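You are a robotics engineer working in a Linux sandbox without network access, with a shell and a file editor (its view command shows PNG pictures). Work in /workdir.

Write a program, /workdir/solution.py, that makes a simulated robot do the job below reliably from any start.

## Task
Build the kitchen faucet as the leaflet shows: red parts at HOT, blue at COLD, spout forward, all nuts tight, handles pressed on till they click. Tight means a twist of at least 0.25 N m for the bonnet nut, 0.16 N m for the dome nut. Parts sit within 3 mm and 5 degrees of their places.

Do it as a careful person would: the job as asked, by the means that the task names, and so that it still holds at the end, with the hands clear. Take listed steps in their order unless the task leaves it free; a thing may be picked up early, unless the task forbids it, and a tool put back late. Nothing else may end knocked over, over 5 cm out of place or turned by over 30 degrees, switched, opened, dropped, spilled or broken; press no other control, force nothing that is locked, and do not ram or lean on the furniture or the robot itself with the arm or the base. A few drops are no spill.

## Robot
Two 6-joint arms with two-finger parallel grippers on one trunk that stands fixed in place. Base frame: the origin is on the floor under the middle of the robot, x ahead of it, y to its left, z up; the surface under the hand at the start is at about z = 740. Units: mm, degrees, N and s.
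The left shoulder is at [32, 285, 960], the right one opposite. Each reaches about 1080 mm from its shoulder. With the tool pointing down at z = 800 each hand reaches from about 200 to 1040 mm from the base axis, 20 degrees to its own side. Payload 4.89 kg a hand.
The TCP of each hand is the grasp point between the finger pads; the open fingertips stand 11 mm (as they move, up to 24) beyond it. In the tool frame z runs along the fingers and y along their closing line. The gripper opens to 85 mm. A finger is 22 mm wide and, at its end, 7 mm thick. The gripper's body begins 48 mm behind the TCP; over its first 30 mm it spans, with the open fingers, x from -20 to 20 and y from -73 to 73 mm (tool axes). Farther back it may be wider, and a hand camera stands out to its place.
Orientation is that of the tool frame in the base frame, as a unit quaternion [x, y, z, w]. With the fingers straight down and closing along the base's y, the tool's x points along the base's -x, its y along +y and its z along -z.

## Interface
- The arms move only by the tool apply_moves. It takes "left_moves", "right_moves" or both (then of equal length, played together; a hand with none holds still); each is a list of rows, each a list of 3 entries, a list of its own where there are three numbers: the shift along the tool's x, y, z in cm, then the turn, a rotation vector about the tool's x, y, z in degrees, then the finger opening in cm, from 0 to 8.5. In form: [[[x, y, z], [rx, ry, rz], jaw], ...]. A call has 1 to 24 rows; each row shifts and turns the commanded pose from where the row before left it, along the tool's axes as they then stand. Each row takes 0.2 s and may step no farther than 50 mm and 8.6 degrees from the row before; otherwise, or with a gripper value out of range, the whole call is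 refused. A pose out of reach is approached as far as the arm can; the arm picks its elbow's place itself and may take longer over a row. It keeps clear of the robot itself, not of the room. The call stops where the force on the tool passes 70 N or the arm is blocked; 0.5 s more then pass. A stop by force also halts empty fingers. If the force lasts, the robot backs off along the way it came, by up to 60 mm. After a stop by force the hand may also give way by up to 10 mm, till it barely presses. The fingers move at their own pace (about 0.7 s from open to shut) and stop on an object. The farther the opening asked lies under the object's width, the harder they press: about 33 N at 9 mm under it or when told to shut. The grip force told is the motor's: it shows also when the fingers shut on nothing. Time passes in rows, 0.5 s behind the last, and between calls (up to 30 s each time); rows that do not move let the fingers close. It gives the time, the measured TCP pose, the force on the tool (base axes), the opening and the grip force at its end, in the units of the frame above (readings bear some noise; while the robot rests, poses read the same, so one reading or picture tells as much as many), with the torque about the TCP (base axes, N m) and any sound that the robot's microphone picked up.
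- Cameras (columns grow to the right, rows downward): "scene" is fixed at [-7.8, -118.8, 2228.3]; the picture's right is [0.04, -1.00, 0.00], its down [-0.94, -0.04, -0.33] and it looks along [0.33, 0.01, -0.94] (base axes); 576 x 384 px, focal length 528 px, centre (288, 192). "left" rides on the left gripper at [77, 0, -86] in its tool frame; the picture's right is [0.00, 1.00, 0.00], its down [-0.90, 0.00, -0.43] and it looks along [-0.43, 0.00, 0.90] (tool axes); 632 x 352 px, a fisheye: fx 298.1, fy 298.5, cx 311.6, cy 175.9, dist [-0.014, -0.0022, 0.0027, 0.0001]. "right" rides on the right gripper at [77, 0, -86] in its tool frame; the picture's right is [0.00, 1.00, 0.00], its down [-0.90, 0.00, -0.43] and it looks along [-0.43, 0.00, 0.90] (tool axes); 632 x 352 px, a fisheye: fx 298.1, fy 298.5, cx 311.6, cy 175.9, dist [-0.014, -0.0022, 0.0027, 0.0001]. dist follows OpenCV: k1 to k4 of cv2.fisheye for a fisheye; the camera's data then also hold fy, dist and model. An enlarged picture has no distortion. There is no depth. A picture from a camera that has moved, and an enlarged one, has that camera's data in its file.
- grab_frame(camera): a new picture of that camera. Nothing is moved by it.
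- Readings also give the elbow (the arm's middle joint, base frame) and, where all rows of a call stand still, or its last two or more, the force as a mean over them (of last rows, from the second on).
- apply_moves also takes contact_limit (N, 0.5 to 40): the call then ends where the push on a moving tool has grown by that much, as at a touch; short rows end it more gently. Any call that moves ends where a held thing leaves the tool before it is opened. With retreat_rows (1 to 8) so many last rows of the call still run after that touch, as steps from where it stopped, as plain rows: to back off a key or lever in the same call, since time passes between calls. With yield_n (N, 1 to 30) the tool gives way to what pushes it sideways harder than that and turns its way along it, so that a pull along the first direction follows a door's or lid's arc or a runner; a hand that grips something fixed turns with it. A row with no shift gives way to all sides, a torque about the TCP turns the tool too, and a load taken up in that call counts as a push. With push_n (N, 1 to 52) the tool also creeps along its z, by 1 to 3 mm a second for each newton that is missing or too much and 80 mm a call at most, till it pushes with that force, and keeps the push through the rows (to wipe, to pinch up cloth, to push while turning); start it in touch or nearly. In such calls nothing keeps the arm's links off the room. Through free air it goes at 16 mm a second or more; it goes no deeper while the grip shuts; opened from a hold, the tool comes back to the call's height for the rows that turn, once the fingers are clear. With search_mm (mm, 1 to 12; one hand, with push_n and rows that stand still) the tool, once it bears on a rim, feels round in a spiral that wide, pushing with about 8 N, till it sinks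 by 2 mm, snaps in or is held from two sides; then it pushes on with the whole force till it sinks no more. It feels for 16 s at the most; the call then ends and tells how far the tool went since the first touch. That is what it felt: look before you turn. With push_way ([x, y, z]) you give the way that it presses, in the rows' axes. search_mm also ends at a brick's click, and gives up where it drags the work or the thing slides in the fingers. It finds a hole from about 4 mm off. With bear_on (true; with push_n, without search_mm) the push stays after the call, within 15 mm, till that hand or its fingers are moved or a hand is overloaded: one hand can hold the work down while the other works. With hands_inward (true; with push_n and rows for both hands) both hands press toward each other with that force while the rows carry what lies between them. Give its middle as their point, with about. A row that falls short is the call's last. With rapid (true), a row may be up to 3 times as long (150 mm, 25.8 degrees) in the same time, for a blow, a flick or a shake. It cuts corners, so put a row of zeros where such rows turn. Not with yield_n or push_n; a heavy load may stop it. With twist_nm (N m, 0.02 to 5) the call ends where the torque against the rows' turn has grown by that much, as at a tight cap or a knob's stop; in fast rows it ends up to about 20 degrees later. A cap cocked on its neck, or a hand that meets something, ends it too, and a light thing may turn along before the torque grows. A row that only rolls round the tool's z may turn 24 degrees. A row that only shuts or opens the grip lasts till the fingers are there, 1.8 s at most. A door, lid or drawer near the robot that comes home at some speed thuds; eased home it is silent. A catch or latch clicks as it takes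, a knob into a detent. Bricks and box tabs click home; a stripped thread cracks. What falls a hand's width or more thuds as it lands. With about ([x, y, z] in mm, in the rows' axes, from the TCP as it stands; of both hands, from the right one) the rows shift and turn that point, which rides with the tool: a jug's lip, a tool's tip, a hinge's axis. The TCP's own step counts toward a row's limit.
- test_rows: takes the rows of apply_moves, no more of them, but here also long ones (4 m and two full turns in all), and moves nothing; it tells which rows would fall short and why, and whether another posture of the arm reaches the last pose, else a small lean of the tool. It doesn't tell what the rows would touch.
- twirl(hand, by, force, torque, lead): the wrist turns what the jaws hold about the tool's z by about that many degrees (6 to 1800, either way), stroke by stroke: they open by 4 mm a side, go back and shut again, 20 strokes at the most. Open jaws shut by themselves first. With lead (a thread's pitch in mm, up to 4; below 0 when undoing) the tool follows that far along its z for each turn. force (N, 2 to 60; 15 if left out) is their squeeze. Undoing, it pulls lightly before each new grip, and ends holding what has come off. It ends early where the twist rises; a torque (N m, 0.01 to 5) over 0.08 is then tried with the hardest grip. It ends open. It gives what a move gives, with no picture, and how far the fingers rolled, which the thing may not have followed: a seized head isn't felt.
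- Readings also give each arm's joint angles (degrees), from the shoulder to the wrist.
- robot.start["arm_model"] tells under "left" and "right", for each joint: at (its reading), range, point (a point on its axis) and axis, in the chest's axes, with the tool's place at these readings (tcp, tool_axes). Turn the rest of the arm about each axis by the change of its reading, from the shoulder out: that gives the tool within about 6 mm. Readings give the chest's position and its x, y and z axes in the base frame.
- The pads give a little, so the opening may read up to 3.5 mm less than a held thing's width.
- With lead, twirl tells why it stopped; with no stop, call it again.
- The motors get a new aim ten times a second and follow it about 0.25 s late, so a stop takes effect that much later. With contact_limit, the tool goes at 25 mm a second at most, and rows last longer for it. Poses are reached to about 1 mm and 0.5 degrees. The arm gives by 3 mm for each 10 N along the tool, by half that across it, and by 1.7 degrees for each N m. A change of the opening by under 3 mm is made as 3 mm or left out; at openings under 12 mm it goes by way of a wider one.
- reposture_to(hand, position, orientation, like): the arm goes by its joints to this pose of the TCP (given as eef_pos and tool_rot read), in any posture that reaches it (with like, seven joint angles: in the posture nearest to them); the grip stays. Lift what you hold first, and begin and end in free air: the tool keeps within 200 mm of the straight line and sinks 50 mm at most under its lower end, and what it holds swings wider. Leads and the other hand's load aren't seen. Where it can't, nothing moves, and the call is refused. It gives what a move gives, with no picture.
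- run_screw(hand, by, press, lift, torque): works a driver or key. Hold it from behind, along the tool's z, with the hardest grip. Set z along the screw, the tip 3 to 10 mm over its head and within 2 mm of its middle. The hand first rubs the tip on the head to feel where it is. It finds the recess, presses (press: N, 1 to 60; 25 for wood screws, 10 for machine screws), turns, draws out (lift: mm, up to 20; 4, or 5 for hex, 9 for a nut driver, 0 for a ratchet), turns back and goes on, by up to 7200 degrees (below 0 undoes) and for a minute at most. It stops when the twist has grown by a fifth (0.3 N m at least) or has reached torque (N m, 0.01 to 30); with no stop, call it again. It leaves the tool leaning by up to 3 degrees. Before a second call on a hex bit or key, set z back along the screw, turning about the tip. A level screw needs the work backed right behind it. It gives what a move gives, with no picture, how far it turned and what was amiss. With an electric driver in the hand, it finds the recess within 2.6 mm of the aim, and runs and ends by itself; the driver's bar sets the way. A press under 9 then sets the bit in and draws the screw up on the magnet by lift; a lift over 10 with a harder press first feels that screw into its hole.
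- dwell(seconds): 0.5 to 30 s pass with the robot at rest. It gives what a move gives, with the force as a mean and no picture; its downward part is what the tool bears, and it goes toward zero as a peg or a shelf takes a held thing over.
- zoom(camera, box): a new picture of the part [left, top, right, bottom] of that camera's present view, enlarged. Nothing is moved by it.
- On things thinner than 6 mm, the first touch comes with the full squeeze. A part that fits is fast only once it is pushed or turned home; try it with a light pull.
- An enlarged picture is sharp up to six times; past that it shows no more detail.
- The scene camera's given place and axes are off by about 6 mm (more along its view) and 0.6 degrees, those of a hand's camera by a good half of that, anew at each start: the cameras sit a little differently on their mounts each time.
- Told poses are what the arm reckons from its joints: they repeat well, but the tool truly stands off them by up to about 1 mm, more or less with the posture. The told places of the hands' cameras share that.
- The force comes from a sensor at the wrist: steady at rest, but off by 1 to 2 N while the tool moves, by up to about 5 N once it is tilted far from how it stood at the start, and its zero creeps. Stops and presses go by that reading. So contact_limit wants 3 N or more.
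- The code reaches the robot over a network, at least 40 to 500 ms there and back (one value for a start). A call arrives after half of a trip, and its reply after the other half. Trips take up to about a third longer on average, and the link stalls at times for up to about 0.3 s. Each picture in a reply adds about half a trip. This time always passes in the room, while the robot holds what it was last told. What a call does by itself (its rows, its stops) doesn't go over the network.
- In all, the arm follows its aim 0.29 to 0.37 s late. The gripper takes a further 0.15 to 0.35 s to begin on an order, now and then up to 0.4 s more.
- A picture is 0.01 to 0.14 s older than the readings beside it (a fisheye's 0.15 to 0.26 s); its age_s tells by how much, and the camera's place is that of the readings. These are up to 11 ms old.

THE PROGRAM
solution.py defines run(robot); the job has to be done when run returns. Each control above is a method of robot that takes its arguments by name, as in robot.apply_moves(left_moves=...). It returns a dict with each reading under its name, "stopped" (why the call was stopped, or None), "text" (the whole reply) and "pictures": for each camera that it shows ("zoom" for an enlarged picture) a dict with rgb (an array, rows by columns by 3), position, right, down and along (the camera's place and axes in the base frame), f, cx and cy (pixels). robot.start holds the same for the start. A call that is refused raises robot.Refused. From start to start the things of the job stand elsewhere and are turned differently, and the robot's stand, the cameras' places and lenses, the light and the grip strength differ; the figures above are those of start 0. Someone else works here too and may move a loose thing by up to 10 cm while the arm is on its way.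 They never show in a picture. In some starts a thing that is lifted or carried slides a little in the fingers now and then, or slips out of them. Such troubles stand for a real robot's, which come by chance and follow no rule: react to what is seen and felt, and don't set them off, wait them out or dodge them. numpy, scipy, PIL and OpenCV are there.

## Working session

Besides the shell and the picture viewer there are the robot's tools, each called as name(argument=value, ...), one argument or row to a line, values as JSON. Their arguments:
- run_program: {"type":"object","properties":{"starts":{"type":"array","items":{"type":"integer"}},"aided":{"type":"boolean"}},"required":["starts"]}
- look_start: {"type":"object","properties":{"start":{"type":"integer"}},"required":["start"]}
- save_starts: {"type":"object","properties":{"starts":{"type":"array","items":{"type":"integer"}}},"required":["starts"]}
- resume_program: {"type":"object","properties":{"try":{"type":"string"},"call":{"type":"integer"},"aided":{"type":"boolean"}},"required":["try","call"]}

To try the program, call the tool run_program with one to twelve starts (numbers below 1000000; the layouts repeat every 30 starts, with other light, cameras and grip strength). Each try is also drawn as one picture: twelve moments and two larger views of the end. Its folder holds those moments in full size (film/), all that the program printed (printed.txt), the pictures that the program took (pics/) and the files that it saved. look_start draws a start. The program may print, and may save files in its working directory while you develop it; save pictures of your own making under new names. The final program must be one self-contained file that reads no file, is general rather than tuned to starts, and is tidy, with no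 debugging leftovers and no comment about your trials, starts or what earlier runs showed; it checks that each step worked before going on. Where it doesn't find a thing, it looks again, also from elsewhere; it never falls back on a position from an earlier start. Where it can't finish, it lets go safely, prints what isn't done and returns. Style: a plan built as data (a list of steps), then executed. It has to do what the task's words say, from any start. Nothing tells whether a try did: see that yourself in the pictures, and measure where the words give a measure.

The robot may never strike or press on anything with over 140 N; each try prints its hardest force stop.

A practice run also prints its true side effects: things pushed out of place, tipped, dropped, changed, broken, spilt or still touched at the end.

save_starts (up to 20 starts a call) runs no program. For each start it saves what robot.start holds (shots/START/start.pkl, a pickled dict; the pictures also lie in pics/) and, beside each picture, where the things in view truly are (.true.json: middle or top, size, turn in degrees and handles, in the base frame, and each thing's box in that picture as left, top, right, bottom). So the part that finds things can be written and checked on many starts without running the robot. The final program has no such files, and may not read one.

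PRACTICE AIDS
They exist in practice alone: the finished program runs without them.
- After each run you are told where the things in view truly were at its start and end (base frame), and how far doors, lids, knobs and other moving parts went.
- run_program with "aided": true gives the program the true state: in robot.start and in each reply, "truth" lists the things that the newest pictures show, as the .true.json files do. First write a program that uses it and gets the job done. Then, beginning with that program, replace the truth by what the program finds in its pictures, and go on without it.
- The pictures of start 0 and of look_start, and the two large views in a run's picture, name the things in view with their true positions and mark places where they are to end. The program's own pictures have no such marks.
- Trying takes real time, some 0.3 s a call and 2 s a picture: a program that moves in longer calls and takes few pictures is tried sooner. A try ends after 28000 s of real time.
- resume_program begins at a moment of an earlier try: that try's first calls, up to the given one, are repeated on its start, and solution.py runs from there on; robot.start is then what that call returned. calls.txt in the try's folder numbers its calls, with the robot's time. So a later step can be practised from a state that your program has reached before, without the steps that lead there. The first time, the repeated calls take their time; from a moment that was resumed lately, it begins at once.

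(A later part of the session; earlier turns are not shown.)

```bash
cd /workdir && cat dev/src/50_job.py
```

```text
# ---------------------------------------------------------------- the job

STATIONS = np.array([(380, 430), (580, 430), (780, 430), (780, 140), (580, 140), (380, 140)], float)
NUDGES = 0.7 * np.array([(0, 0, 0), (0, 0, 0), (1, 0, 0), (-1, 0, 0), (0, 1, 0), (0, -1, 0),
                         (1.4, 1.4, 0), (-1.4, -1.4, 0), (1.4, -1.4, 0), (-1.4, 1.4, 0)])


class Job:
    """The actions that the plan's steps name; each raises Setback unless it has seen that it worked."""

    def __init__(self, robot):
        self.robot = robot
        self.hands = [Hand(robot, "left"), Hand(robot, "right")]
        self.room = Room()
        self.pilot = Pilot(self.room, self.hands)
        self.surveys, self.overview, self.hints = 0, [], []
        self.able, self.barred = self.hands, set()
        self.retrying = False

    # ---- looking

    def survey(self):
        """Looks over the whole table from above, each time from somewhat elsewhere."""
        shift = 35.0 * np.sin(self.surveys * np.array([2.4, 4.0]))
        self.surveys += 1
        self.overview = []
        for hand in self.hands:
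            for station in (STATIONS + shift) * [1, hand.side]:
                if self.pilot.approach([Option(0, hand, Pose(at(station, PARKING[2]), tool()), (85.0,))]):
                    self.overview.append((hand, hand.look(at(station - [20, 0], TABLE), 330)))
        self.read_overview()

    def read_overview(self):
        for hand, view in self.overview:
            view.mount_at(hand.mount)
        chart = Chart([view for _, view in self.overview])
        self.room.read_furniture(chart)
        self.room.read_parts(chart)

    def calibrate(self, index):
        """Finds how a hand's camera sits on its mount, from the letters on the body seen from many sides."""
        hand, body = self.hands[index], self.room.furniture["body"]
        places = {"HOT": body.apply([-51, 99, 0]), "COLD": body.apply([-51, -99, 0])}
        near, far = ("HOT", "COLD") if hand.side > 0 else ("COLD", "HOT")
        middle, aside = (places[near] + places[far]) / 2, [0, 45 * hand.side, 0]
        sightings = []
        for place, z, yaw, words in ((middle + aside, 1000, -90, places), (middle - aside, 1000, 90, places),
                                     (places[far], 870, 90, [far]), (places[far], 850, 0, [far]),
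                                     (places[near], 880, -90, [near]), (places[near], 850, 0, [near]),
                                     (places[near], 880, 90, [near])):
            inward = unit(at(hand.base - place, 0))
            if self.pilot.approach([Option(shift / 10, hand, Pose(at(place + shift * inward, z), tool(yaw * hand.side)),
                                           (85.0,)) for shift in (0, 25, 50)]):
                for word in words:
                    view = hand.look(places[word], 48)
                    pixels = letters(view, word, places[word], heading(body.axes[:, 0]))
                    if pixels is not None:
                        sightings.append((view, word, pixels))
        hand.mount = solve_mount(sightings)

    def close_views(self, point, radius):
        """Two pictures that show a radius round a point, taken well apart."""
        height = max(165.0, 2.6 * radius, FLIGHT_LEVEL - CAMERA_PLACE[2] - point[2])
        views = []
        while len(views) < 2:
            options = []
            for hand, spin, way, lift in itertools.product(self.hands, range(-180, 180, 30), (1, -1), (0, 40, 90)):
                axes = tool(yaw_of(hand.axes) + spin)
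                eye = point + axes @ np.array([0.25, 0.25 * way, -1.0]) * (height + lift)
                if all(gap(eye, view.place) > 0.4 * height for view in views):
                    options.append(Option(lift / 30, hand, Pose(eye - axes @ CAMERA_PLACE, axes), (85.0,)))
            views.append(self.reach(options, "a place to look from").hand.look(point, radius))
        return views

    def inspect(self, part, guess):
        """A part's pose near a guess, and the pictures that show it."""
        views = self.close_views(guess.apply(part.shape.middle), part.shape.size + 20)
        pose = fit_pose(part.shape, guess, views)
        if pose.match < 0.68 and part is not SWING_SPOUT:
            pose = max(pose, search_pose(part, guess.place, views, self.room.ground), key=lambda fit: fit.match)
        return pose, views

    def locate(self, part, near):
        """A loose part of a kind, seen closely; where none is, the table is looked over again."""
        for count in range(3):
            things = [thing for thing in self.room.loose + self.hints if thing.part in (part, None)
                      or count == 2 and thing.shape is not part.shape]
            things.sort(key=lambda thing: (thing.part is not part, thing in self.hints, gap(thing.middle, near)))
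            for thing in things if count else things[:1]:
                pose, views = self.inspect(part, thing.pose)
                if is_sure(part, pose):
                    return self.note(Thing(part, pose), thing), views
            if count < 2:
                self.survey()
        raise Setback(f"no {part.name} is found")

    def note(self, thing, instead=None):
        """Enters a thing that was seen closely, in the place of what was thought to be there."""
        def stays(other):
            same = 12 if other.part not in (None, thing.part) else thing.shape.radius + 6
            return other is not instead and gap(other.middle, thing.pose.apply(thing.shape.skeleton)).min() > same

        self.hints = [hint for hint in self.hints if stays(hint)]
        self.room.loose = [other for other in self.room.loose if stays(other)] + [thing]
        return thing

    def sits(self, fitting, level):
        """Whether a part sits on its seat at a level; one that is seen higher or askew is noted as loose."""
        part, goal = fitting.part, self.room.on_seat(fitting.seat, level)
        views = self.close_views(goal.apply(part.shape.middle), part.shape.size + 20)
        if part is SEAT_WASHER and holds_washer(self.room.on_seat(fitting.seat, DECK), views):
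            return True
        pose = fit_swing(goal, views) if part is SWING_SPOUT else fit_pose(part.shape, goal, views)
        if is_sure(part, pose) and np.all(np.abs(pose.place - goal.place) < [3, 3, 1.8]) and pose.tilt < 4:
            return part is not SEAT_WASHER
        if part is not SWING_SPOUT:
            pose = max(pose, search_pose(part, goal.place, views, None), key=lambda fit: fit.match)
        if is_sure(part, pose) and pose.apply(part.shape.middle)[2] > goal.apply(part.shape.middle)[2]:
            self.note(Thing(part, pose))
        return False

    def watch(self, hand):
        """Looks at how the load sits in the fingers, and gives its pose."""
        part, shape = hand.load, hand.load.shape
        view = hand.look(hand.load_pose.apply(shape.skeleton[0]), shape.radius + 20)
        pose = refine(shape, hand.load_pose, [view])
        if part is SWING_SPOUT or pose.match < 0.6 or gap(pose.place, hand.load_pose.place) > 0.8:
            slid = slide(shape, hand.load_pose, [view], 6, 0 if part is SEAT_WASHER else 6)
            fits = [refine(shape, guess, [view], LEVEL if part is SEAT_WASHER else FREE, (2, 1.2, 0.8, 0.5, 0.35))
                    for guess in (pose, slid)]
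            pose = max(fits, key=lambda fit: fit.match)
        if pose.match < 0.45:
            raise Setback(f"the {part.name} has slid in the fingers")
        hand.held = hand.pose.relative(pose)
        return pose

    # ---- handling

    def reach(self, options, what, aside=None):
        option = self.pilot.approach(options, aside)
        if not option:
            raise Setback(f"no hand gets to {what}")
        return option

    def straddle(self, thing, views, options):
        """Brings a hand's fingers down on a thing after a last look; gives the hand."""
        part, shape = thing.part, thing.shape
        option = self.reach(options, f"the {part.name}", thing)
        hand, grip = option.hand, thing.pose.relative(option.pose)
        view = hand.look(thing.middle if part is not SWING_SPOUT else thing.pose.apply([35, 0, 20]),
                         min(shape.size + 15, 75))
        last = refine(shape, slide(shape, thing.pose, [view], 3), [view])
        if last.match < 0.7 * min(thing.pose.match, 0.6) or gap(last.place, thing.pose.place) > 2.5:
            raise Setback(f"the {part.name} is no longer where it was seen")
        thing.pose = refine(shape, thing.pose, views + [view], SHIFT if thing.pose.tilt < 1 else FREE)
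        goal = thing.pose.carrying(grip).place
        for _ in range(2):
            if not hand.feel(goal - hand.aim.place, 6.0) or np.linalg.norm(goal - hand.place) < 2:
                return hand
        raise Setback(f"the fingers are stopped short of the {part.name}")

    def grasp(self, part, seat, near):
        """Takes up a loose part, if it can be done in the grip and by a hand that suit its seat."""
        thing, views = self.locate(part, near)
        self.able = [hand for hand in self.hands if (hand, part, seat) not in self.barred and any(
            hand.strain(option.pose.place, option.pose.axes) < 20
            for option in self.seatings(hand, part, straight_grip(part), self.room.on_seat(seat, DECK + 20)))]
        self.able = self.able or self.hands
        width, options = part.wall[0], []
        for cost, grip in grips(part):
            if thing.pose.axes[2] @ grip.axis < -0.63:
                pose, straight = thing.pose.carrying(grip), is_straight(part, grip)
                options += [Option(cost + (14 - spare) / 4 + (0 if straight and hand in self.able else 8), hand, pose,
                                   (width + spare, width), 40 * pose.axis) for hand in self.hands for spare in (14, 7)]
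        hand = self.straddle(thing, views, options)
        hand.set_jaw(0.0 if part is SWING_SPOUT else width - (4.0 if part is SEAT_WASHER else 5.5))
        if not (hand.gripping and -3.5 < hand.opening - width < 2):
            hand.set_jaw(width + 7)
            raise Setback(f"the fingers do not hold the {part.name}")
        self.room.loose.remove(thing)
        view = hand.look(thing.pose.apply(part.shape.skeleton[0]), part.shape.radius + 20)
        pose = refine(part.shape, slide(part.shape, thing.pose, [view], 2.5), [view])
        hand.load, hand.held = part, hand.pose.relative(pose)
        return hand

    @staticmethod
    def seatings(hand, part, grip, goal, rise=0.0):
        """The options for a hand to bring a part that it holds in a grip to a goal on a seat."""
        spins = range(-24, 25, 6) if part is SWING_SPOUT else range(0, 360, 15)
        return [Option(abs(spin) / 4 if part is SWING_SPOUT else 0, hand,
                       Pose(goal.place, turn(UP * spin) @ goal.axes).carrying(grip), (part.wall[0] + 9,), -UP * rise)
                for spin in spins]

    def let_go(self, hand):
        width, hand.load = hand.load.wall[0], None
        hand.set_jaw(width + 9)
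        hand.shift(-45 * hand.pose.axis)

    def set_down(self, hand):
        """Stands the load on a free spot, as upright as the grip allows, for a hand that can mount it."""
        part, shape, grip = hand.load, hand.load.shape, hand.held.inverse
        spots, clearance = self.room.free_spots(hand.place)
        stance = DOWNWARD @ hand.held.axes @ (SPOUT_STANCE if part is SWING_SPOUT else UP)
        stance *= -1 if part.reversible and stance[2] < 0 else 1
        options = []
        for (short, penalty), yaw in itertools.product(((0, 0), (10, 2), (20, 4), (30, 7), (90, 15)), range(0, 360, 20)):
            axes = turn(UP * yaw) @ swing(stance, UP, short) @ DOWNWARD
            if angle_between(axes[:, 2], -UP) < 51:
                resting = lying(shape, axes @ hand.held.axes, np.zeros(3))
                room = clearance.under(spots[:, None] + resting.apply(shape.skeleton)).min(1) - shape.radius
                again = resting.carrying(straight_grip(part)) if part is SWING_SPOUT else Pose(30 * UP, DOWNWARD)
                costs = (penalty + 6 * ramp(room, 70, 30) + 99 * (room < 25) + gap(spots, hand.place) / 300
                         + np.min([other.strain(spots + again.place, again.axes) for other in self.able], 0))
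                whole = costs + hand.strain(spots + resting.apply(grip.place), axes)
                options += [Option(costs[k], hand, Pose(spots[k] + resting.apply(grip.place), axes),
                                   (part.wall[0] + 9,), -25 * UP) for k in np.argsort(whole)[:20] if costs[k] < 60]
        option = self.reach(options, f"a free spot for the {part.name}")
        hand.feel(option.runup - UP)
        pose = hand.load_pose
        if angle_between(pose.axis, UP) < 40 and part is not SWING_SPOUT:
            pose = Pose(at(pose.apply(shape.middle), TABLE))
        self.note(Thing(part, pose))
        self.let_go(hand)

    def bring(self, fitting, entry):
        """Gives a hand that holds a part upright over its seat; it is set down and gripped anew if need be."""
        part, goal = fitting.part, self.room.on_seat(fitting.seat, fitting.release)
        for _ in range(4):
            hand = self.grasp(part, fitting.seat, goal.apply([120, 0, 0]))
            if hand in self.able and is_straight(part, hand.held.inverse):
                if self.pilot.approach(self.seatings(hand, part, hand.held.inverse, goal, entry + 25 - fitting.release)):
                    return hand
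                self.barred.add((hand, part, fitting.seat))
            self.set_down(hand)
        raise Setback(f"the {part.name} is not gripped straight")

    def sight_seat(self, hand, fitting):
        """Looks past the load at its seat, and notes just where that is."""
        shape, guide = fitting.guide[0], self.room.on_seat(fitting.seat, fitting.guide[1])
        shifts = [[0, 48, 0], [0, -48, 0]] + [[-37, 0, 0]] * (fitting.part is not SWING_SPOUT)
        self.reach([Option(abs(shift[1]) / 10, hand, Pose(hand.pose.apply(shift), hand.axes), (fitting.part.wall[0],))
                    for shift in shifts], "a view of the seat")
        view = hand.look(guide.apply(UP * (shape.height - 8)), 34)
        pose = refine(shape, slide(shape, guide, [view], 7), [view])
        if pose.match < 0.5:
            raise Setback(f"the {fitting.seat} seat is not seen where it was")
        self.room.seats[fitting.seat] = pose.place

    def align(self, hand, place):
        """Holds the load upright with its foot at a place."""
        for count in range(4):
            pose = self.watch(hand) if count else hand.load_pose
            goal = Pose(place, swing(pose.axis, UP) @ pose.axes).carrying(hand.held.inverse)
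            hand.follow([Pose(at(goal.place, max(goal.place[2], hand.place[2] - 12)), goal.axes), goal], 12.0)
            if count and gap(pose.place, place) < 1.0 and pose.tilt < 2:
                return

    @staticmethod
    def lower(hand, level):
        """Lets the load down till its foot is at a level or is stuck; tells whether it got there."""
        while True:
            before = hand.load_pose.place[2]
            hand.feel(UP * (level - before))
            now = hand.load_pose.place[2]
            if now < level + 1.8 or now > before - 1.5:
                return now < level + 1.8

    # ---- the steps

    def mount(self, fitting):
        """Puts a part onto its seat."""
        part = fitting.part
        level = fitting.home if part in (SEAT_WASHER, SLIP_RING) else fitting.release
        if not (self.retrying and self.sits(fitting, level)):
            entry = self.room.top_of(fitting.seat)
            hand = self.bring(fitting, entry)
            self.sight_seat(hand, fitting)
            for nudge in NUDGES:
                self.align(hand, at(self.room.seats[fitting.seat], entry + 3) + nudge)
                if self.lower(hand, fitting.release):
                    break
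                entry = min(entry, hand.load_pose.place[2])
                hand.shift(3 * UP)
            else:
                raise Setback(f"the {part.name} does not go onto its seat")
            self.note(Thing(part, hand.load_pose))
            self.let_go(hand)
            if not self.sits(fitting, level):
                raise Setback(f"the {part.name} does not sit right")
        self.room.mounted.append(fitting)
        self.room.loose = [thing for thing in self.room.loose if thing.part is not part
                           or self.room.missing(part) and gap(thing.middle, self.room.seats[fitting.seat]) > 20]

    def work_on(self, fitting, grip, opening):
        """Brings a hand into a grip on a mounted part, turned in any way about its axis."""
        part = fitting.part
        guess = self.room.on_seat(fitting.seat, (fitting.release + fitting.home) / 2)
        views = self.close_views(guess.apply(part.shape.middle), part.shape.size + 20)
        thing = Thing(part, fit_pose(part.shape, guess, views))
        if not is_sure(part, thing.pose):
            raise Setback(f"the {part.name} is not seen on its seat")
        thing.pose = Pose(thing.pose.place, match=thing.pose.match)
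        return self.straddle(thing, views, [
            Option(0, hand, Pose(thing.pose.place, turn(UP * spin)).carrying(grip), (opening,), -30 * UP)
            for hand in self.hands for spin in range(0, 360, 15)])

    def tighten(self, fitting, torque):
        """Runs a nut down till the twist has risen to a torque."""
        part = fitting.part
        hand = self.work_on(fitting, straight_grip(part), part.wall[0] + 12)
        for _ in range(3):
            reply = hand.read(self.robot.twirl(hand=hand.name, by=1800, force=20, torque=torque, lead=1.5))
            if tight := "torque asked" in (reply["stopped"] or ""):
                break
        hand.jaw = hand.opening
        hand.shift(45 * UP)
        if not (tight and self.sits(fitting, fitting.home)):
            raise Setback(f"the {part.name} is not tight")

    def press(self, fitting):
        """Presses a handle down with shut fingers till it clicks."""
        clicks = sum(hand.clicks for hand in self.hands)
        hand = self.work_on(fitting, gripping_at(UP * (HANDLE.height + 1), tool(), 0.0), 0.0)
        hand.feel(-6 * UP)
        for force in (22, 32, 42, 52):
            hand.play(hand.still(6), push_n=force)
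            if clicked := sum(each.clicks for each in self.hands) > clicks:
                break
        hand.shift(45 * UP)
        if not ((clicked or self.retrying) and self.sits(fitting, fitting.home)):
            raise Setback(f"the {fitting.part.name} has not clicked")

    def clear_way(self, spout):
        """Moves the parts aside that the spout would cover."""
        for _ in range(4):
            line = self.room.on_seat(spout.seat, spout.home).apply(SPOUT.skeleton)
            covered = [thing for thing in self.room.loose
                       if thing.part in (SLIP_RING, DOME_NUT) and gap(thing.middle, line).min() < 60]
            if not covered:
                return
            self.set_down(self.grasp(covered[0].part, spout.seat, covered[0].middle))

    def aim(self, spout, nut, torque):
        """Swings the spout forward by closing the fingers on it, and tries its nut afterwards."""
        for _ in range(5):
            goal = self.room.on_seat(spout.seat, spout.home)
            pose = fit_swing(goal, self.close_views(goal.apply(SPOUT.middle), SPOUT.size + 20))
            if not is_sure(SWING_SPOUT, pose):
                raise Setback("the spout is not seen on its post")
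            error = wrap(heading(pose.axes[:, 0]) - heading(goal.axes[:, 0]))
            if abs(error) < 1.5:
                return
            step = np.clip(error, -12, 12)
            goal = Pose(at(pose.place, spout.home), turn(UP * (error - step)) @ goal.axes)
            opening = float(round(32 + 4 * abs(step)))
            options = [Option(0, hand, goal.carrying(gripping_at(np.array([100, 0, 43.7]), tool(spin), 17.0, depth=16.0)),
                              (opening,), -50 * UP) for hand in self.hands for spin in (0, 180)]
            option = self.reach(options, "the spout")
            if option.hand.feel(option.runup, 6.0):
                raise Setback("the fingers are stopped short of the spout")
            option.hand.set_jaw(16.0)
            option.hand.set_jaw(30.0)
            option.hand.shift(55 * UP)
            self.tighten(nut, torque)
        raise Setback("the spout does not stay forward")

    def free_hands(self):
        """Puts down what the hands hold, or notes where they lost it, and parks them."""
        for hand in self.hands:
            for _ in range(2):
                with contextlib.suppress(Setback):
                    hand.set_jaw(hand.jaw)
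                    if hand.load:
                        self.set_down(hand)
            if hand.load:
                self.hints.append(Thing(hand.load, self.room.standing_at(hand.load_pose.place)))
                if hand.gripping:
                    hand.feel(UP * (TABLE - hand.load_pose.place[2]))
                self.let_go(hand)
            elif hand.place[2] < FLIGHT_LEVEL:
                hand.shift(-45 * hand.pose.axis)
        for hand in sorted(self.hands, key=lambda hand: hand.place[2]):
            self.pilot.park(hand)
```

run_program(
  starts=[30,31,32,33,34,35,36,37,38,39,40,41],
  aided=true,
)

```text
start 30: the simulator could not run this start; take another

start 31: the program ran to its end; ended at 1608 s after 787 calls; force stops 0; side effects: none; picture: runs/018_start31/film.png
truly, at the start (base frame, mm): faucet body middle [515.0, 100.0, 789.0], turned -90.0 degrees; seat washer middle [352.0, 426.0, 743.0], turned 96.0 degrees; hot cartridge middle [630.0, -205.0, 763.0], turned 61.0 degrees; valve cover middle [451.0, 528.0, 758.0], turned 106.0 degrees; seat washer middle [516.0, -146.0, 743.0], turned -146.0 degrees; cold cartridge middle [389.0, 101.0, 763.0], turned 150.0 degrees; valve cover middle [660.0, -66.0, 758.0], turned 164.0 degrees; slip ring middle [305.0, 168.0, 757.0], turned -85.0 degrees; swing spout middle [359.0, -317.0, 775.0], turned -72.0 degrees; slip ring middle [311.0, 98.0, 757.0], turned -85.0 degrees; bonnet nut middle [502.0, 357.0, 747.0], turned -47.0 degrees; hot handle middle [335.0, -184.0, 753.0], turned -61.0 degrees; bonnet nut middle [309.0, -78.0, 747.0], turned -133.0 degrees; cold handle middle [421.0, 414.0, 753.0], turned 17.0 degrees; dome nut middle [521.0, 438.0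, 751.0], turned 104.0 degrees; leaflet middle [767.0, 207.0, 873.0], turned -78.0 degrees
truly, at the end (base frame, mm): faucet body middle [515.0, 100.0, 789.0], turned -90.0 degrees; seat washer middle [516.0, 200.0, 797.0], turned 42.0 degrees; hot cartridge middle [515.0, 200.0, 823.0], turned 90.0 degrees; valve cover middle [516.0, 200.0, 808.0], turned 47.0 degrees; seat washer middle [516.0, 0.0, 797.0], turned -128.0 degrees; cold cartridge middle [515.0, 0.0, 823.0], turned 150.0 degrees; valve cover middle [514.0, 1.0, 808.0], turned -152.0 degrees; slip ring middle [305.0, 168.0, 757.0], turned -85.0 degrees; swing spout middle [359.0, -317.0, 775.0], turned -72.0 degrees; slip ring middle [516.0, 100.0, 792.0], turned -71.0 degrees; bonnet nut middle [515.0, 200.0, 812.0], turned -76.0 degrees; hot handle middle [515.0, 200.0, 845.0], turned -31.0 degrees; bonnet nut middle [515.0, 0.0, 812.0], turned -149.0 degrees; cold handle middle [515.0, 0.0, 845.0], turned -28.0 degrees; dome nut middle [521.0, 438.0, 751.0], turned 104.0 degrees; spout rest middle [460.0, -305.0, 763.0], turned -66.0 degrees
 the swing spout at POST: no hand gets to the swing spout
[1247s c600]   chart body[516. 100.]1.05 board[308. 134.]0.85 rest[ 460. -304.]0.72 leaflet[672. 188.]1.11 | swing_spout[ 436. -288.]0.73 slip_ring[306. 168.]1.00 dome_nut[522. 438.]1.00 
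[1271s c607]    swing [514.5  99.5 794.6] tilt 1.8 m 0.17 off 41.4 v169,170 
[1271s c607]   sits False true [359.0, -317.0, 775.0] tilt 17 
[1286s c614]    fit [ 440.6 -289.3  759.2] tilt 18.1 m 0.53 v171,172 
[1286s c614]   inspect true [359.0, -317.0, 775.0] tilt 17 
[1286s c614]   NO OPTION of 1056 
mount the swing spout at POST: no hand gets to the swing spout
[1355s c656]   chart body[514. 100.]1.06 board[308. 134.]0.84 rest[ 460. -304.]0.77 leaflet[672. 188.]1.11 | swing_spout[ 434. -289.]0.68 slip_ring[306. 168.]0.98 dome_nut[522. 438.]1.00 
[1377s c663]    swing [513.3  98.7 792.2] tilt 2.9 m 0.15 off 42.0 v185,186 
[1377s c663]   sits False true [359.0, -317.0, 775.0] tilt 17 
[1391s c670]    fit [ 441.8 -291.6  759.7] tilt 20.5 m 0.31 v187,188 
[1391s c670]   inspect true [359.0, -317.0, 775.0] tilt 17 
[1391s c670]   NO OPTION of 1008 
mount the swing spout at POST: no hand gets to the swing spout
[1457s c712]   chart body[514. 100.]1.04 board[308. 134.]0.86 rest[ 460. -304.]0.77 leaflet[672. 188.]1.12 | swing_spout[ 435. -288.]0.71 slip_ring[306. 168.]1.00 dome_nut[522. 438.]1.00 STRAY[ 810. -669.]0.00 
[1478s c719]    swing [514.1  99.4 795.7] tilt 0.2 m 0.14 off 45.7 v201,202 
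[1478s c719]   sits False true [359.0, -317.0, 775.0] tilt 17 
[1493s c726]    fit [ 440.3 -289.6  759.6] tilt 18.1 m 0.52 v203,204 
[1493s c726]   inspect true [359.0, -317.0, 775.0] tilt 17 
[1493s c726]   NO OPTION of 1056 
mount the swing spout at POST: no hand gets to the swing spout
[1558s c768]   chart body[514. 100.]1.04 board[308. 134.]0.86 rest[ 460. -304.]0.73 leaflet[672. 188.]1.11 | swing_spout[ 435. -287.]0.72 slip_ring[306. 168.]1.00 dome_nut[520. 440.]1.00 
[1582s c775]    swing [514.1  99.4 791.9] tilt 1.9 m 0.16 off 43.4 v217,218 
[1582s c775]   sits False true [359.0, -317.0, 775.0] tilt 17 
[1596s c782]    fit [ 440.4 -289.9  759.8] tilt 18.0 m 0.54 v219,220 
[1596s c782]   inspect true [359.0, -317.0, 775.0] tilt 17 
[1596s c782]   NO OPTION of 1056 
mount the swing spout at POST: no hand gets to the swing spout
Not done: mount the swing spout at POST; mount the slip ring at POST; mount the dome nut at POST; tighten the dome nut at POST; aim the spout forward
[1607s c787] end; real 2252 cpu 172 pictures 221

start 32: the program ran to its end; ended at 774 s after 421 calls; force stops 1, the hardest at 86 N; side effects: none; picture: runs/018_start32/film.png
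truly, at the start (base frame, mm): faucet body middle [544.0, 71.0, 789.0], turned -90.0 degrees; seat washer middle [451.0, 328.0, 743.0], turned -144.0 degrees; hot cartridge middle [363.0, -111.0, 763.0], turned -33.0 degrees; valve cover middle [578.0, 297.0, 758.0], turned -60.0 degrees; seat washer middle [337.0, 176.0, 743.0], turned 167.0 degrees; cold cartridge middle [323.0, 334.0, 763.0], turned -50.0 degrees; valve cover middle [342.0, -179.0, 758.0], turned -32.0 degrees; slip ring middle [370.0, 99.0, 757.0], turned -101.0 degrees; swing spout middle [551.0, -338.0, 766.0], turned -113.0 degrees; slip ring middle [357.0, 31.0, 757.0], turned -101.0 degrees; bonnet nut middle [423.0, 240.0, 747.0], turned -98.0 degrees; hot handle middle [343.0, -343.0, 753.0], turned 12.0 degrees; bonnet nut middle [498.0, -156.0, 747.0], turned -80.0 degrees; cold handle middle [322.0, 263.0, 753.0], turned 76.0 degrees; dome nut middle [562.0, 466.0, 751.0], turned 76.0 degrees; spout rest middle [616.0, -275.0, 763.0], turned -84.0 degrees
truly, at the end (base frame, mm): faucet body middle [544.0, 71.0, 789.0], turned -90.0 degrees; seat washer middle [451.0, 328.0, 743.0], turned -144.0 degrees; hot cartridge middle [363.0, -111.0, 763.0], turned -33.0 degrees; valve cover middle [578.0, 297.0, 758.0], turned -60.0 degrees; seat washer middle [377.0, 142.0, 758.0], turned 114.0 degrees; cold cartridge middle [323.0, 334.0, 763.0], turned -50.0 degrees; valve cover middle [342.0, -179.0, 758.0], turned -32.0 degrees; slip ring middle [370.0, 99.0, 757.0], turned -101.0 degrees; swing spout middle [551.0, -338.0, 766.0], turned -113.0 degrees; slip ring middle [357.0, 31.0, 757.0], turned -101.0 degrees; bonnet nut middle [423.0, 240.0, 747.0], turned -98.0 degrees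; hot handle middle [343.0, -343.0, 753.0], turned 12.0 degrees; bonnet nut middle [498.0, -156.0, 747.0], turned -80.0 degrees; cold handle middle [322.0, 263.0, 753.0], turned 76.0 degrees; dome nut middle [562.0, 466.0, 751.0], turned 76.0 degrees
344.]1.19 cold_handle[324. 262.]1.19 hot_cartridge[ 362. -112.]1.18 cold_cartridge[322. 336.]0.85 bonnet_nut[ 500. -156.]0.98 bonnet_nut[424. 238.]0.97 slip_ring[372.  98.]1.00 slip_ring[358.  30.]0.99 valve_cover[578. 296.]1.05 valve_cover[ 344. -178.]1.02 dome_nut[562. 464.]1.00 seat_washer[380. 142.]1.10 seat_washer[452. 328.]1.01 
[642s c341]    fit [541.3 175.9 799.7] tilt 7.5 m 0.71 v97,98 
[642s c341]    search [545.4 164.1 808.7] tilt 65.9 m 0.83 
[642s c341]   sits False true [377.0, 142.0, 758.0] tilt 0 
[650s c347]    fit [377.7 141.3 755.4] tilt 0.0 m 0.94 v99,100 
[650s c347]   inspect true [377.0, 142.0, 758.0] tilt 0 
[658s c351]   straddle left [377.7 141.4 755.3] tilt 0.0 m 0.95 tool [377.3 142.9 785.2] yaw -75 tilt 0 jaw 33 v101 
mount the seat washer at HOT: the fingers do not hold the seat washer
[722s c396]   chart body[544.  70.]1.12 board[364.  64.]0.85 rest[ 618. -274.]0.86 leaflet[670. 168.]1.12 | swing_spout[ 629. -370.]0.80 hot_handle[ 344. -344.]1.18 cold_handle[324. 262.]1.20 hot_cartridge[ 362. -112.]1.21 cold_cartridge[322. 336.]0.84 bonnet_nut[424. 238.]0.98 bonnet_nut[ 500. -156.]0.97 slip_ring[370.  98.]0.99 slip_ring[358.  30.]0.98 valve_cover[ 344. -178.]1.05 valve_cover[578. 296.]1.02 dome_nut[562. 466.]1.00 seat_washer[380. 140.]1.09 seat_washer[452. 328.]1.01 
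[744s c403]    fit [549.1 162.7 793.8] tilt 3.1 m 0.75 v114,115 
[744s c403]    search [549.  161.  802.9] tilt 62.1 m 0.83 
[744s c403]   sits False true [378.0, 142.0, 758.0] tilt 0 
[752s c409]    fit [378.  141.4 755.5] tilt 0.0 m 0.95 v116,117 
[752s c409]   inspect true [378.0, 142.0, 758.0] tilt 0 
[760s c413]   straddle left [378.  141.5 755.2] tilt 0.0 m 0.96 tool [377.5 142.5 783.8] yaw -75 tilt 0 jaw 33 v118 
mount the seat washer at HOT: the fingers do not hold the seat washer
Not done: mount the seat washer at HOT; mount the seat washer at COLD; mount the hot cartridge at HOT; mount the cold cartridge at COLD; mount the bonnet nut at HOT; tighten the bonnet nut at HOT; mount the bonnet nut at COLD; tighten the bonnet nut at COLD; mount the valve cover at HOT; mount the valve cover at COLD; mount the hot handle at HOT; press the hot handle at HOT; mount the cold handle at COLD; press the cold handle at COLD; mount the slip ring at POST; clear the way for the spout; mount the swing spout at POST; mount the slip ring at POST; mount the dome nut at POST; tighten the dome nut at POST; aim the spout forward
[774s c421] end; real 1350 cpu 131 pictures 119

start 33: the program ran to its end; ended at 2133 s after 1301 calls; force stops 0; side effects: none; picture: runs/018_start33/film.png
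truly, at the start (base frame, mm): faucet body middle [515.0, -50.0, 789.0], turned -90.0 degrees; seat washer middle [388.0, 10.0, 749.0], turned -7.0 degrees; hot cartridge middle [341.0, -334.0, 763.0], turned 176.0 degrees; valve cover middle [680.0, 234.0, 758.0], turned 40.0 degrees; seat washer middle [385.0, 154.0, 747.0], turned 53.0 degrees; cold cartridge middle [463.0, 147.0, 763.0], turned -68.0 degrees; valve cover middle [411.0, -269.0, 758.0], turned 81.0 degrees; slip ring middle [354.0, 59.0, 757.0], turned -86.0 degrees; swing spout middle [521.0, -477.0, 775.0], turned -20.0 degrees; slip ring middle [359.0, -11.0, 757.0], turned -86.0 degrees; bonnet nut middle [485.0, 247.0, 747.0], turned -42.0 degrees; hot handle middle [355.0, -444.0, 753.0], turned 122.0 degrees; bonnet nut middle [348.0, -186.0, 747.0], turned -16.0 degrees; cold handle middle [356.0, 314.0, 753.0], turned -9.0 degrees; dome nut middle [437.0, 359.0, 751.0], turned -92.0 degrees; leaflet middle [794.0, -107.0, 873.0], turned -89.0 degrees
truly, at the end (base frame, mm): faucet body middle [515.0, -50.0, 789.0], turned -90.0 degrees; seat washer middle [514.0, 50.0, 797.0], turned 0.0 degrees; hot cartridge middle [514.0, 50.0, 823.0], turned -139.0 degrees; valve cover middle [515.0, -151.0, 808.0], turned 25.0 degrees; seat washer middle [515.0, -150.0, 797.0], turned 44.0 degrees; cold cartridge middle [515.0, -151.0, 823.0], turned -100.0 degrees; valve cover middle [515.0, 50.0, 808.0], turned -175.0 degrees; slip ring middle [519.0, -78.0, 807.0], turned -119.0 degrees; swing spout middle [436.0, -57.0, 829.0], turned -85.0 degrees; slip ring middle [516.0, -50.0, 792.0], turned -81.0 degrees; bonnet nut middle [515.0, 50.0, 812.0], turned -72.0 degrees; hot handle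 middle [514.0, 50.0, 845.0], turned -179.0 degrees; bonnet nut middle [515.0, -150.0, 812.0], turned -25.0 degrees; cold handle middle [515.0, -151.0, 845.0], turned -54.0 degrees; dome nut middle [437.0, 359.0, 751.0], turned -92.0 degrees; spout rest middle [595.0, -429.0, 763.0], turned -106.0 degrees
  0.2 20.7] v285 
[1869s c1117]   lower STUCK [516.6 -56.  835.5] 
[1872s c1120]    watch [517.6 -54.1 837.5] tilt 8.1 m 0.60 held [ 2.6  0.5 19.1] v286 
[1874s c1122]    watch [518.3 -53.9 840.6] tilt 1.8 m 0.57 held [ 4.1  2.5 14.6] v287 
[1876s c1124]    watch [517.6 -64.1 830.8] tilt 1.2 m 0.58 held [-2.7  1.1 23.9] v288 
[1880s c1126]   lower STUCK [518.2 -57.  831.4] 
[1883s c1129]    watch [515.7 -49.9 838. ] tilt 8.3 m 0.58 held [ 3.3  1.1 19. ] v289 
[1885s c1131]    watch [515.3 -53.8 837.7] tilt 2.4 m 0.59 held [ 5.3  1.7 15.9] v290 
[1887s c1133]    watch [514.9 -50.9 841. ] tilt 8.6 m 0.59 held [ 9.   2.7 10.6] v291 
[1890s c1135]   lower STUCK [516.2 -56.9 829.9] 
[1894s c1138]    watch [516.6 -50.1 837.6] tilt 3.9 m 0.67 held [12.9  3.4  2.7] v292 
[1896s c1140]    watch [517.6 -55.5 834. ] tilt 0.3 m 0.70 held [13.1  3.4  2.6] v293 
[1900s c1143]   lower STUCK [517.6 -55.  827.1] 
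[1904s c1146]    watch [517.  -54.9 834.5] tilt 0.5 m 0.71 held [13.1  3.4 -2.1] v294 
[1906s c1148]    watch [517.7 -55.8 830. ] tilt 0.5 m 0.62 held [13.4  3.5 -2.2] v295 
[1908s c1150]    watch [516.3 -54.2 828.2] tilt 5.9 m 0.58 held [16.8  2.1 -1.7] v296 
[1911s c1152]   lower ok [516.8 -56.4 824.9] 
[1920s c1160]    fit [514.2 -50.6 821.6] tilt 5.7 m 0.67 v297,298 
[1920s c1160]    search [514.3 -50.6 821.5] tilt 5.8 m 0.70 
[1920s c1160]   sits False true [516.0, -50.0, 792.0] tilt 2 
mount the slip ring at POST: the slip ring does not sit right
[1978s c1203]   chart body[516. -48.]1.15 board[356.  24.]0.84 rest[ 596. -428.]0.92 leaflet[ 698. -110.]1.13 | dome_nut[438. 360.]0.99 
[1990s c1209]    fit [514.1 -49.8 822. ] tilt 9.5 m 0.61 v311,312 
[1990s c1209]    search [514.1 -49.8 822. ] tilt 9.5 m 0.63 
[1990s c1209]   sits False true [516.0, -50.0, 792.0] tilt 2 
[2044s c1247]   chart body[514. -50.]1.17 board[358.  24.]0.84 rest[ 596. -428.]0.94 leaflet[ 698. -110.]1.15 | dome_nut[438. 358.]0.99 
[2100s c1285]   chart body[516. -50.]1.16 board[358.  24.]0.84 rest[ 596. -428.]0.93 leaflet[ 698. -110.]1.15 | dome_nut[438. 360.]0.99 
[2118s c1292]    fit [438.8 357.9 745.9] tilt 6.2 m 0.52 v337,338 
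[2118s c1292]    search [437.9 358.4 751. ] tilt 0.0 m 0.62 
[2118s c1292]   inspect true [516.0, -50.0, 792.0] tilt 2 
mount the slip ring at POST: the slip ring is no longer where it was seen
Not done: mount the slip ring at POST; mount the dome nut at POST; tighten the dome nut at POST; aim the spout forward
[2133s c1301] end; real 3463 cpu 195 pictures 340

start 34: the program ran to its end; ended at 2884 s after 1591 calls; force stops 0; side effects: none; picture: runs/018_start34/film.png
truly, at the start (base frame, mm): faucet body middle [598.0, -31.0, 789.0], turned -88.0 degrees; seat washer middle [575.0, 169.0, 743.0], turned -144.0 degrees; hot cartridge middle [691.0, -252.0, 763.0], turned 102.0 degrees; valve cover middle [653.0, 206.0, 758.0], turned 169.0 degrees; seat washer middle [453.0, -72.0, 743.0], turned -178.0 degrees; cold cartridge middle [381.0, 374.0, 763.0], turned -108.0 degrees; valve cover middle [343.0, -292.0, 758.0], turned -62.0 degrees; slip ring middle [398.0, 74.0, 757.0], turned -86.0 degrees; swing spout middle [607.0, -357.0, 787.0], turned -112.0 degrees; slip ring middle [403.0, 4.0, 757.0], turned -86.0 degrees; bonnet nut middle [580.0, 205.0, 747.0], turned -103.0 degrees; hot handle middle [352.0, -158.0, 753.0], turned 75.0 degrees; bonnet nut middle [437.0, -191.0, 747.0], turned -8.0 degrees; cold handle middle [376.0, 222.0, 753.0], turned 101.0 degrees; dome nut middle [593.0, 419.0, 751.0], turned -21.0 degrees; spout rest middle [622.0, -325.0, 763.0], turned -95.0 degrees
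truly, at the end (base frame, mm): faucet body middle [598.0, -31.0, 789.0], turned -88.0 degrees; seat washer middle [602.0, -131.0, 797.0], turned -179.0 degrees; hot cartridge middle [595.0, 69.0, 823.0], turned 132.0 degrees; valve cover middle [595.0, 69.0, 808.0], turned -160.0 degrees; seat washer middle [594.0, 70.0, 797.0], turned -173.0 degrees; cold cartridge middle [602.0, -130.0, 823.0], turned -166.0 degrees; valve cover middle [602.0, -131.0, 808.0], turned -106.0 degrees; slip ring middle [604.0, -61.0, 795.0], turned -77.0 degrees; swing spout middle [518.0, -56.0, 785.0], turned 0.0 degrees; slip ring middle [599.0, -30.0, 792.0], turned -83.0 degrees; bonnet nut middle [595.0, 69.0, 812.0], turned -123.0 degrees; hot handle middle [595.0, 69.0, 845.0], turned 145.0 degrees; bonnet nut middle [602.0, -130.0, 812.0], turned -17.0 degrees; cold handle middle [602.0, -130.0, 845.0], turned 73.0 degrees; dome nut middle [593.0, 419.0, 751.0], turned -21.0 degrees; spout rest middle [622.0, -325.0, 763.0], turned -95.0 degrees
c1402]    fit [594.1 -32.9 819.1] tilt 0.0 m 0.53 v372,373 
[2586s c1402]    search [586.7 -28.9 836.7] tilt 85.2 m 0.68 
[2586s c1402]   sits False true [597.0, -31.0, 792.0] tilt 0 
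[2594s c1408]    fit [584.6 -32.5 841.4] tilt 85.9 m 0.53 v374,375 
[2594s c1408]    search [579.5 -39.3 848.8] tilt 45.8 m 0.76 
[2594s c1408]   inspect true [597.0, -31.0, 792.0] tilt 0 
mount the slip ring at POST: the slip ring is no longer where it was seen
[2661s c1453]   chart body[600. -30.]1.09 board[402.  40.]0.88 rest[ 624. -324.]0.92 leaflet[746.  -2.]0.94 | dome_nut[592. 420.]0.99 
[2675s c1459]    fit [591.7 -34.2 825.1] tilt 5.8 m 0.46 v389,390 
[2675s c1459]    search [588.4 -39.7 838.3] tilt 69.9 m 0.65 
[2675s c1459]   sits False true [597.0, -31.0, 792.0] tilt 0 
[2682s c1465]    fit [582.9 -33.2 843.5] tilt 71.5 m 0.68 v391,392 
[2682s c1465]    search [578.6 -40.  849.6] tilt 38.6 m 0.78 
[2682s c1465]   inspect true [597.0, -31.0, 792.0] tilt 0 
[2693s c1469]   straddle right [578.8 -39.9 849.3] tilt 39.6 m 0.73 tool [564.6 -45.7 867.2] yaw -17 tilt 38 jaw 50 v393 
mount the slip ring at POST: the fingers do not hold the slip ring
[2755s c1513]   chart body[598. -30.]1.19 board[400.  40.]0.85 rest[ 624. -324.]0.87 leaflet[746.  -2.]1.12 | dome_nut[594. 420.]0.99 
[2769s c1519]    fit [594.9 -37.8 824. ] tilt 3.2 m 0.57 v406,407 
[2769s c1519]    search [583.5 -32.1 838.8] tilt 73.4 m 0.66 
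[2769s c1519]   sits False true [599.0, -30.0, 792.0] tilt 0 
[2777s c1525]    fit [581.2 -37.9 835.8] tilt 73.2 m 0.53 v408,409 
[2777s c1525]    search [585.3 -48.9 848.4] tilt 86.0 m 0.67 
[2777s c1525]   inspect true [604.0, -61.0, 795.0] tilt 11 
mount the slip ring at POST: the slip ring is no longer where it was seen
[2846s c1571]   chart body[600. -30.]1.17 board[400.  40.]0.87 rest[ 624. -324.]0.89 leaflet[744.   0.]1.09 | dome_nut[592. 420.]0.99 
[2860s c1577]    fit [595.3 -37.5 825.8] tilt 3.1 m 0.55 v423,424 
[2860s c1577]    search [588.  -43.  838.8] tilt 67.8 m 0.71 
[2860s c1577]   sits False true [599.0, -30.0, 792.0] tilt 0 
[2867s c1583]    fit [590.9 -44.1 840. ] tilt 67.3 m 0.56 v425,426 
[2867s c1583]    search [585.2 -52.5 854.6] tilt 40.2 m 0.60 
[2867s c1583]   inspect true [604.0, -61.0, 795.0] tilt 11 
mount the slip ring at POST: the slip ring is no longer where it was seen
Not done: mount the slip ring at POST; mount the dome nut at POST; tighten the dome nut at POST; aim the spout forward
[2884s c1591] end; real 3858 cpu 282 pictures 428

start 35: the program ran to its end; ended at 2339 s after 1199 calls; force stops 0; side effects: none; picture: runs/018_start35/film.png
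truly, at the start (base frame, mm): faucet body middle [460.0, -13.0, 789.0], turned -88.0 degrees; seat washer middle [258.0, -52.0, 754.0], turned -7.0 degrees; hot cartridge middle [516.0, -212.0, 763.0], turned 180.0 degrees; valve cover middle [543.0, 302.0, 758.0], turned -104.0 degrees; seat washer middle [292.0, -395.0, 743.0], turned 177.0 degrees; cold cartridge middle [332.0, 83.0, 763.0], turned 0.0 degrees; valve cover middle [505.0, -289.0, 758.0], turned 88.0 degrees; slip ring middle [239.0, -22.0, 757.0], turned -85.0 degrees; swing spout middle [513.0, -515.0, 774.0], turned -22.0 degrees; slip ring middle [244.0, -92.0, 757.0], turned -85.0 degrees; bonnet nut middle [440.0, 231.0, 747.0], turned 29.0 degrees; hot handle middle [285.0, -318.0, 753.0], turned 98.0 degrees; bonnet nut middle [391.0, -278.0, 747.0], turned -140.0 degrees; cold handle middle [323.0, 347.0, 753.0], turned -147.0 degrees; dome nut middle [390.0, 348.0, 751.0], turned -99.0 degrees; spout rest middle [552.0, -422.0, 763.0], turned -98.0 degrees
truly, at the end (base frame, mm): faucet body middle [460.0, -13.0, 789.0], turned -88.0 degrees; seat washer middle [456.0, 88.0, 797.0], turned 20.0 degrees; hot cartridge middle [457.0, 87.0, 823.0], turned -148.0 degrees; valve cover middle [457.0, 86.0, 808.0], turned -116.0 degrees; seat washer middle [464.0, -112.0, 797.0], turned -155.0 degrees; cold cartridge middle [463.0, -113.0, 823.0], turned -28.0 degrees; valve cover middle [464.0, -113.0, 808.0], turned 105.0 degrees; slip ring middle [461.0, -13.0, 792.0], turned -98.0 degrees; swing spout middle [359.0, -351.0, 766.0], turned 170.0 degrees; slip ring middle [244.0, -92.0, 757.0], turned -85.0 degrees; bonnet nut middle [457.0, 87.0, 812.0], turned 4.0 degrees; hot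 handle middle [457.0, 87.0, 845.0], turned 131.0 degrees; bonnet nut middle [464.0, -113.0, 812.0], turned -132.0 degrees; cold handle middle [463.0, -113.0, 845.0], turned 158.0 degrees; dome nut middle [390.0, 348.0, 751.0], turned -99.0 degrees; spout rest middle [552.0, -422.0, 763.0], turned -98.0 degrees
re it was
[1928s c987]   set down [ 338.9 -435.3  751.2] tilt 11.0 m 0.79 tool tilt 11 yaw 80 
[1987s c1027]   chart body[458. -12.]1.20 board[242. -56.]0.91 rest[ 552. -422.]0.93 leaflet[ 630. -134.]1.10 | swing_spout[ 338. -433.]0.70 slip_ring[244. -92.]1.00 dome_nut[390. 350.]0.98 
[2002s c1033]    swing [456.6 -13.2 793.4] tilt 1.5 m 0.15 off 46.3 v258,259 
[2002s c1033]   sits False true [353.0, -351.0, 766.0] tilt 12 
[2012s c1039]    fit [ 336.1 -433.3  742.3] tilt 9.7 m 0.45 v260,261 
[2012s c1039]   inspect true [353.0, -351.0, 766.0] tilt 12 
[2024s c1043]   straddle right [ 336.4 -433.5  741.6] tilt 9.6 m 0.17 tool [ 350.1 -369.7  770.6] yaw 80 tilt 10 jaw 32 v262 
[2025s c1045]   grasp open 18.0 held [59.3  0.9 39. ] m 0.76 slant 1 able ['left', 'right'] 
mount the swing spout at POST: the POST seat is not seen where it was
[2052s c1059]   set down [445.6 236.5 749.4] tilt 11.1 m 0.76 tool tilt 11 yaw -180 
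[2122s c1100]   chart body[458. -12.]1.21 board[242. -56.]0.90 rest[ 552. -422.]0.93 leaflet[ 630. -134.]1.12 | swing_spout[444. 241.]0.69 slip_ring[244. -92.]1.00 dome_nut[388. 350.]1.00 
[2141s c1106]    swing [456.8 -13.5 792.5] tilt 1.2 m 0.15 off -43.1 v277,278 
[2141s c1106]   sits False true [362.0, 238.0, 766.0] tilt 12 
[2159s c1113]    fit [446.6 238.5 741.6] tilt 12.2 m 0.61 v279,280 
[2159s c1113]   inspect true [362.0, 238.0, 766.0] tilt 12 
mount the swing spout at POST: the swing spout is no longer where it was seen
[2251s c1162]   chart body[458. -12.]1.20 board[242. -56.]0.90 rest[ 552. -422.]0.92 leaflet[ 630. -134.]1.12 | swing_spout[443. 238.]0.71 slip_ring[244. -92.]1.00 dome_nut[390. 350.]0.98 
[2268s c1168]    swing [457.3 -13.4 792.4] tilt 1.1 m 0.12 off -45.5 v294,295 
[2268s c1168]   sits False true [362.0, 238.0, 766.0] tilt 12 
[2283s c1175]    fit [446.5 238.6 742. ] tilt 12.1 m 0.60 v296,297 
[2283s c1175]   inspect true [362.0, 238.0, 766.0] tilt 12 
[2304s c1181]   straddle right [446.5 238.6 741.9] tilt 12.0 m 0.20 tool [380.7 238.4 768. ] yaw 180 tilt 12 jaw 32 v298 
[2305s c1183]   grasp open 18.0 held [58.5 -0.4 39.5] m 0.81 slant 0 able ['left', 'right'] 
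mount the swing spout at POST: the POST seat is not seen where it was
[2331s c1196]   set down [ 345.7 -434.3  751.8] tilt 11.3 m 0.81 tool tilt 11 yaw 80 
Not done: mount the swing spout at POST; mount the slip ring at POST; mount the dome nut at POST; tighten the dome nut at POST; aim the spout forward
[2339s c1199] end; real 3110 cpu 218 pictures 301

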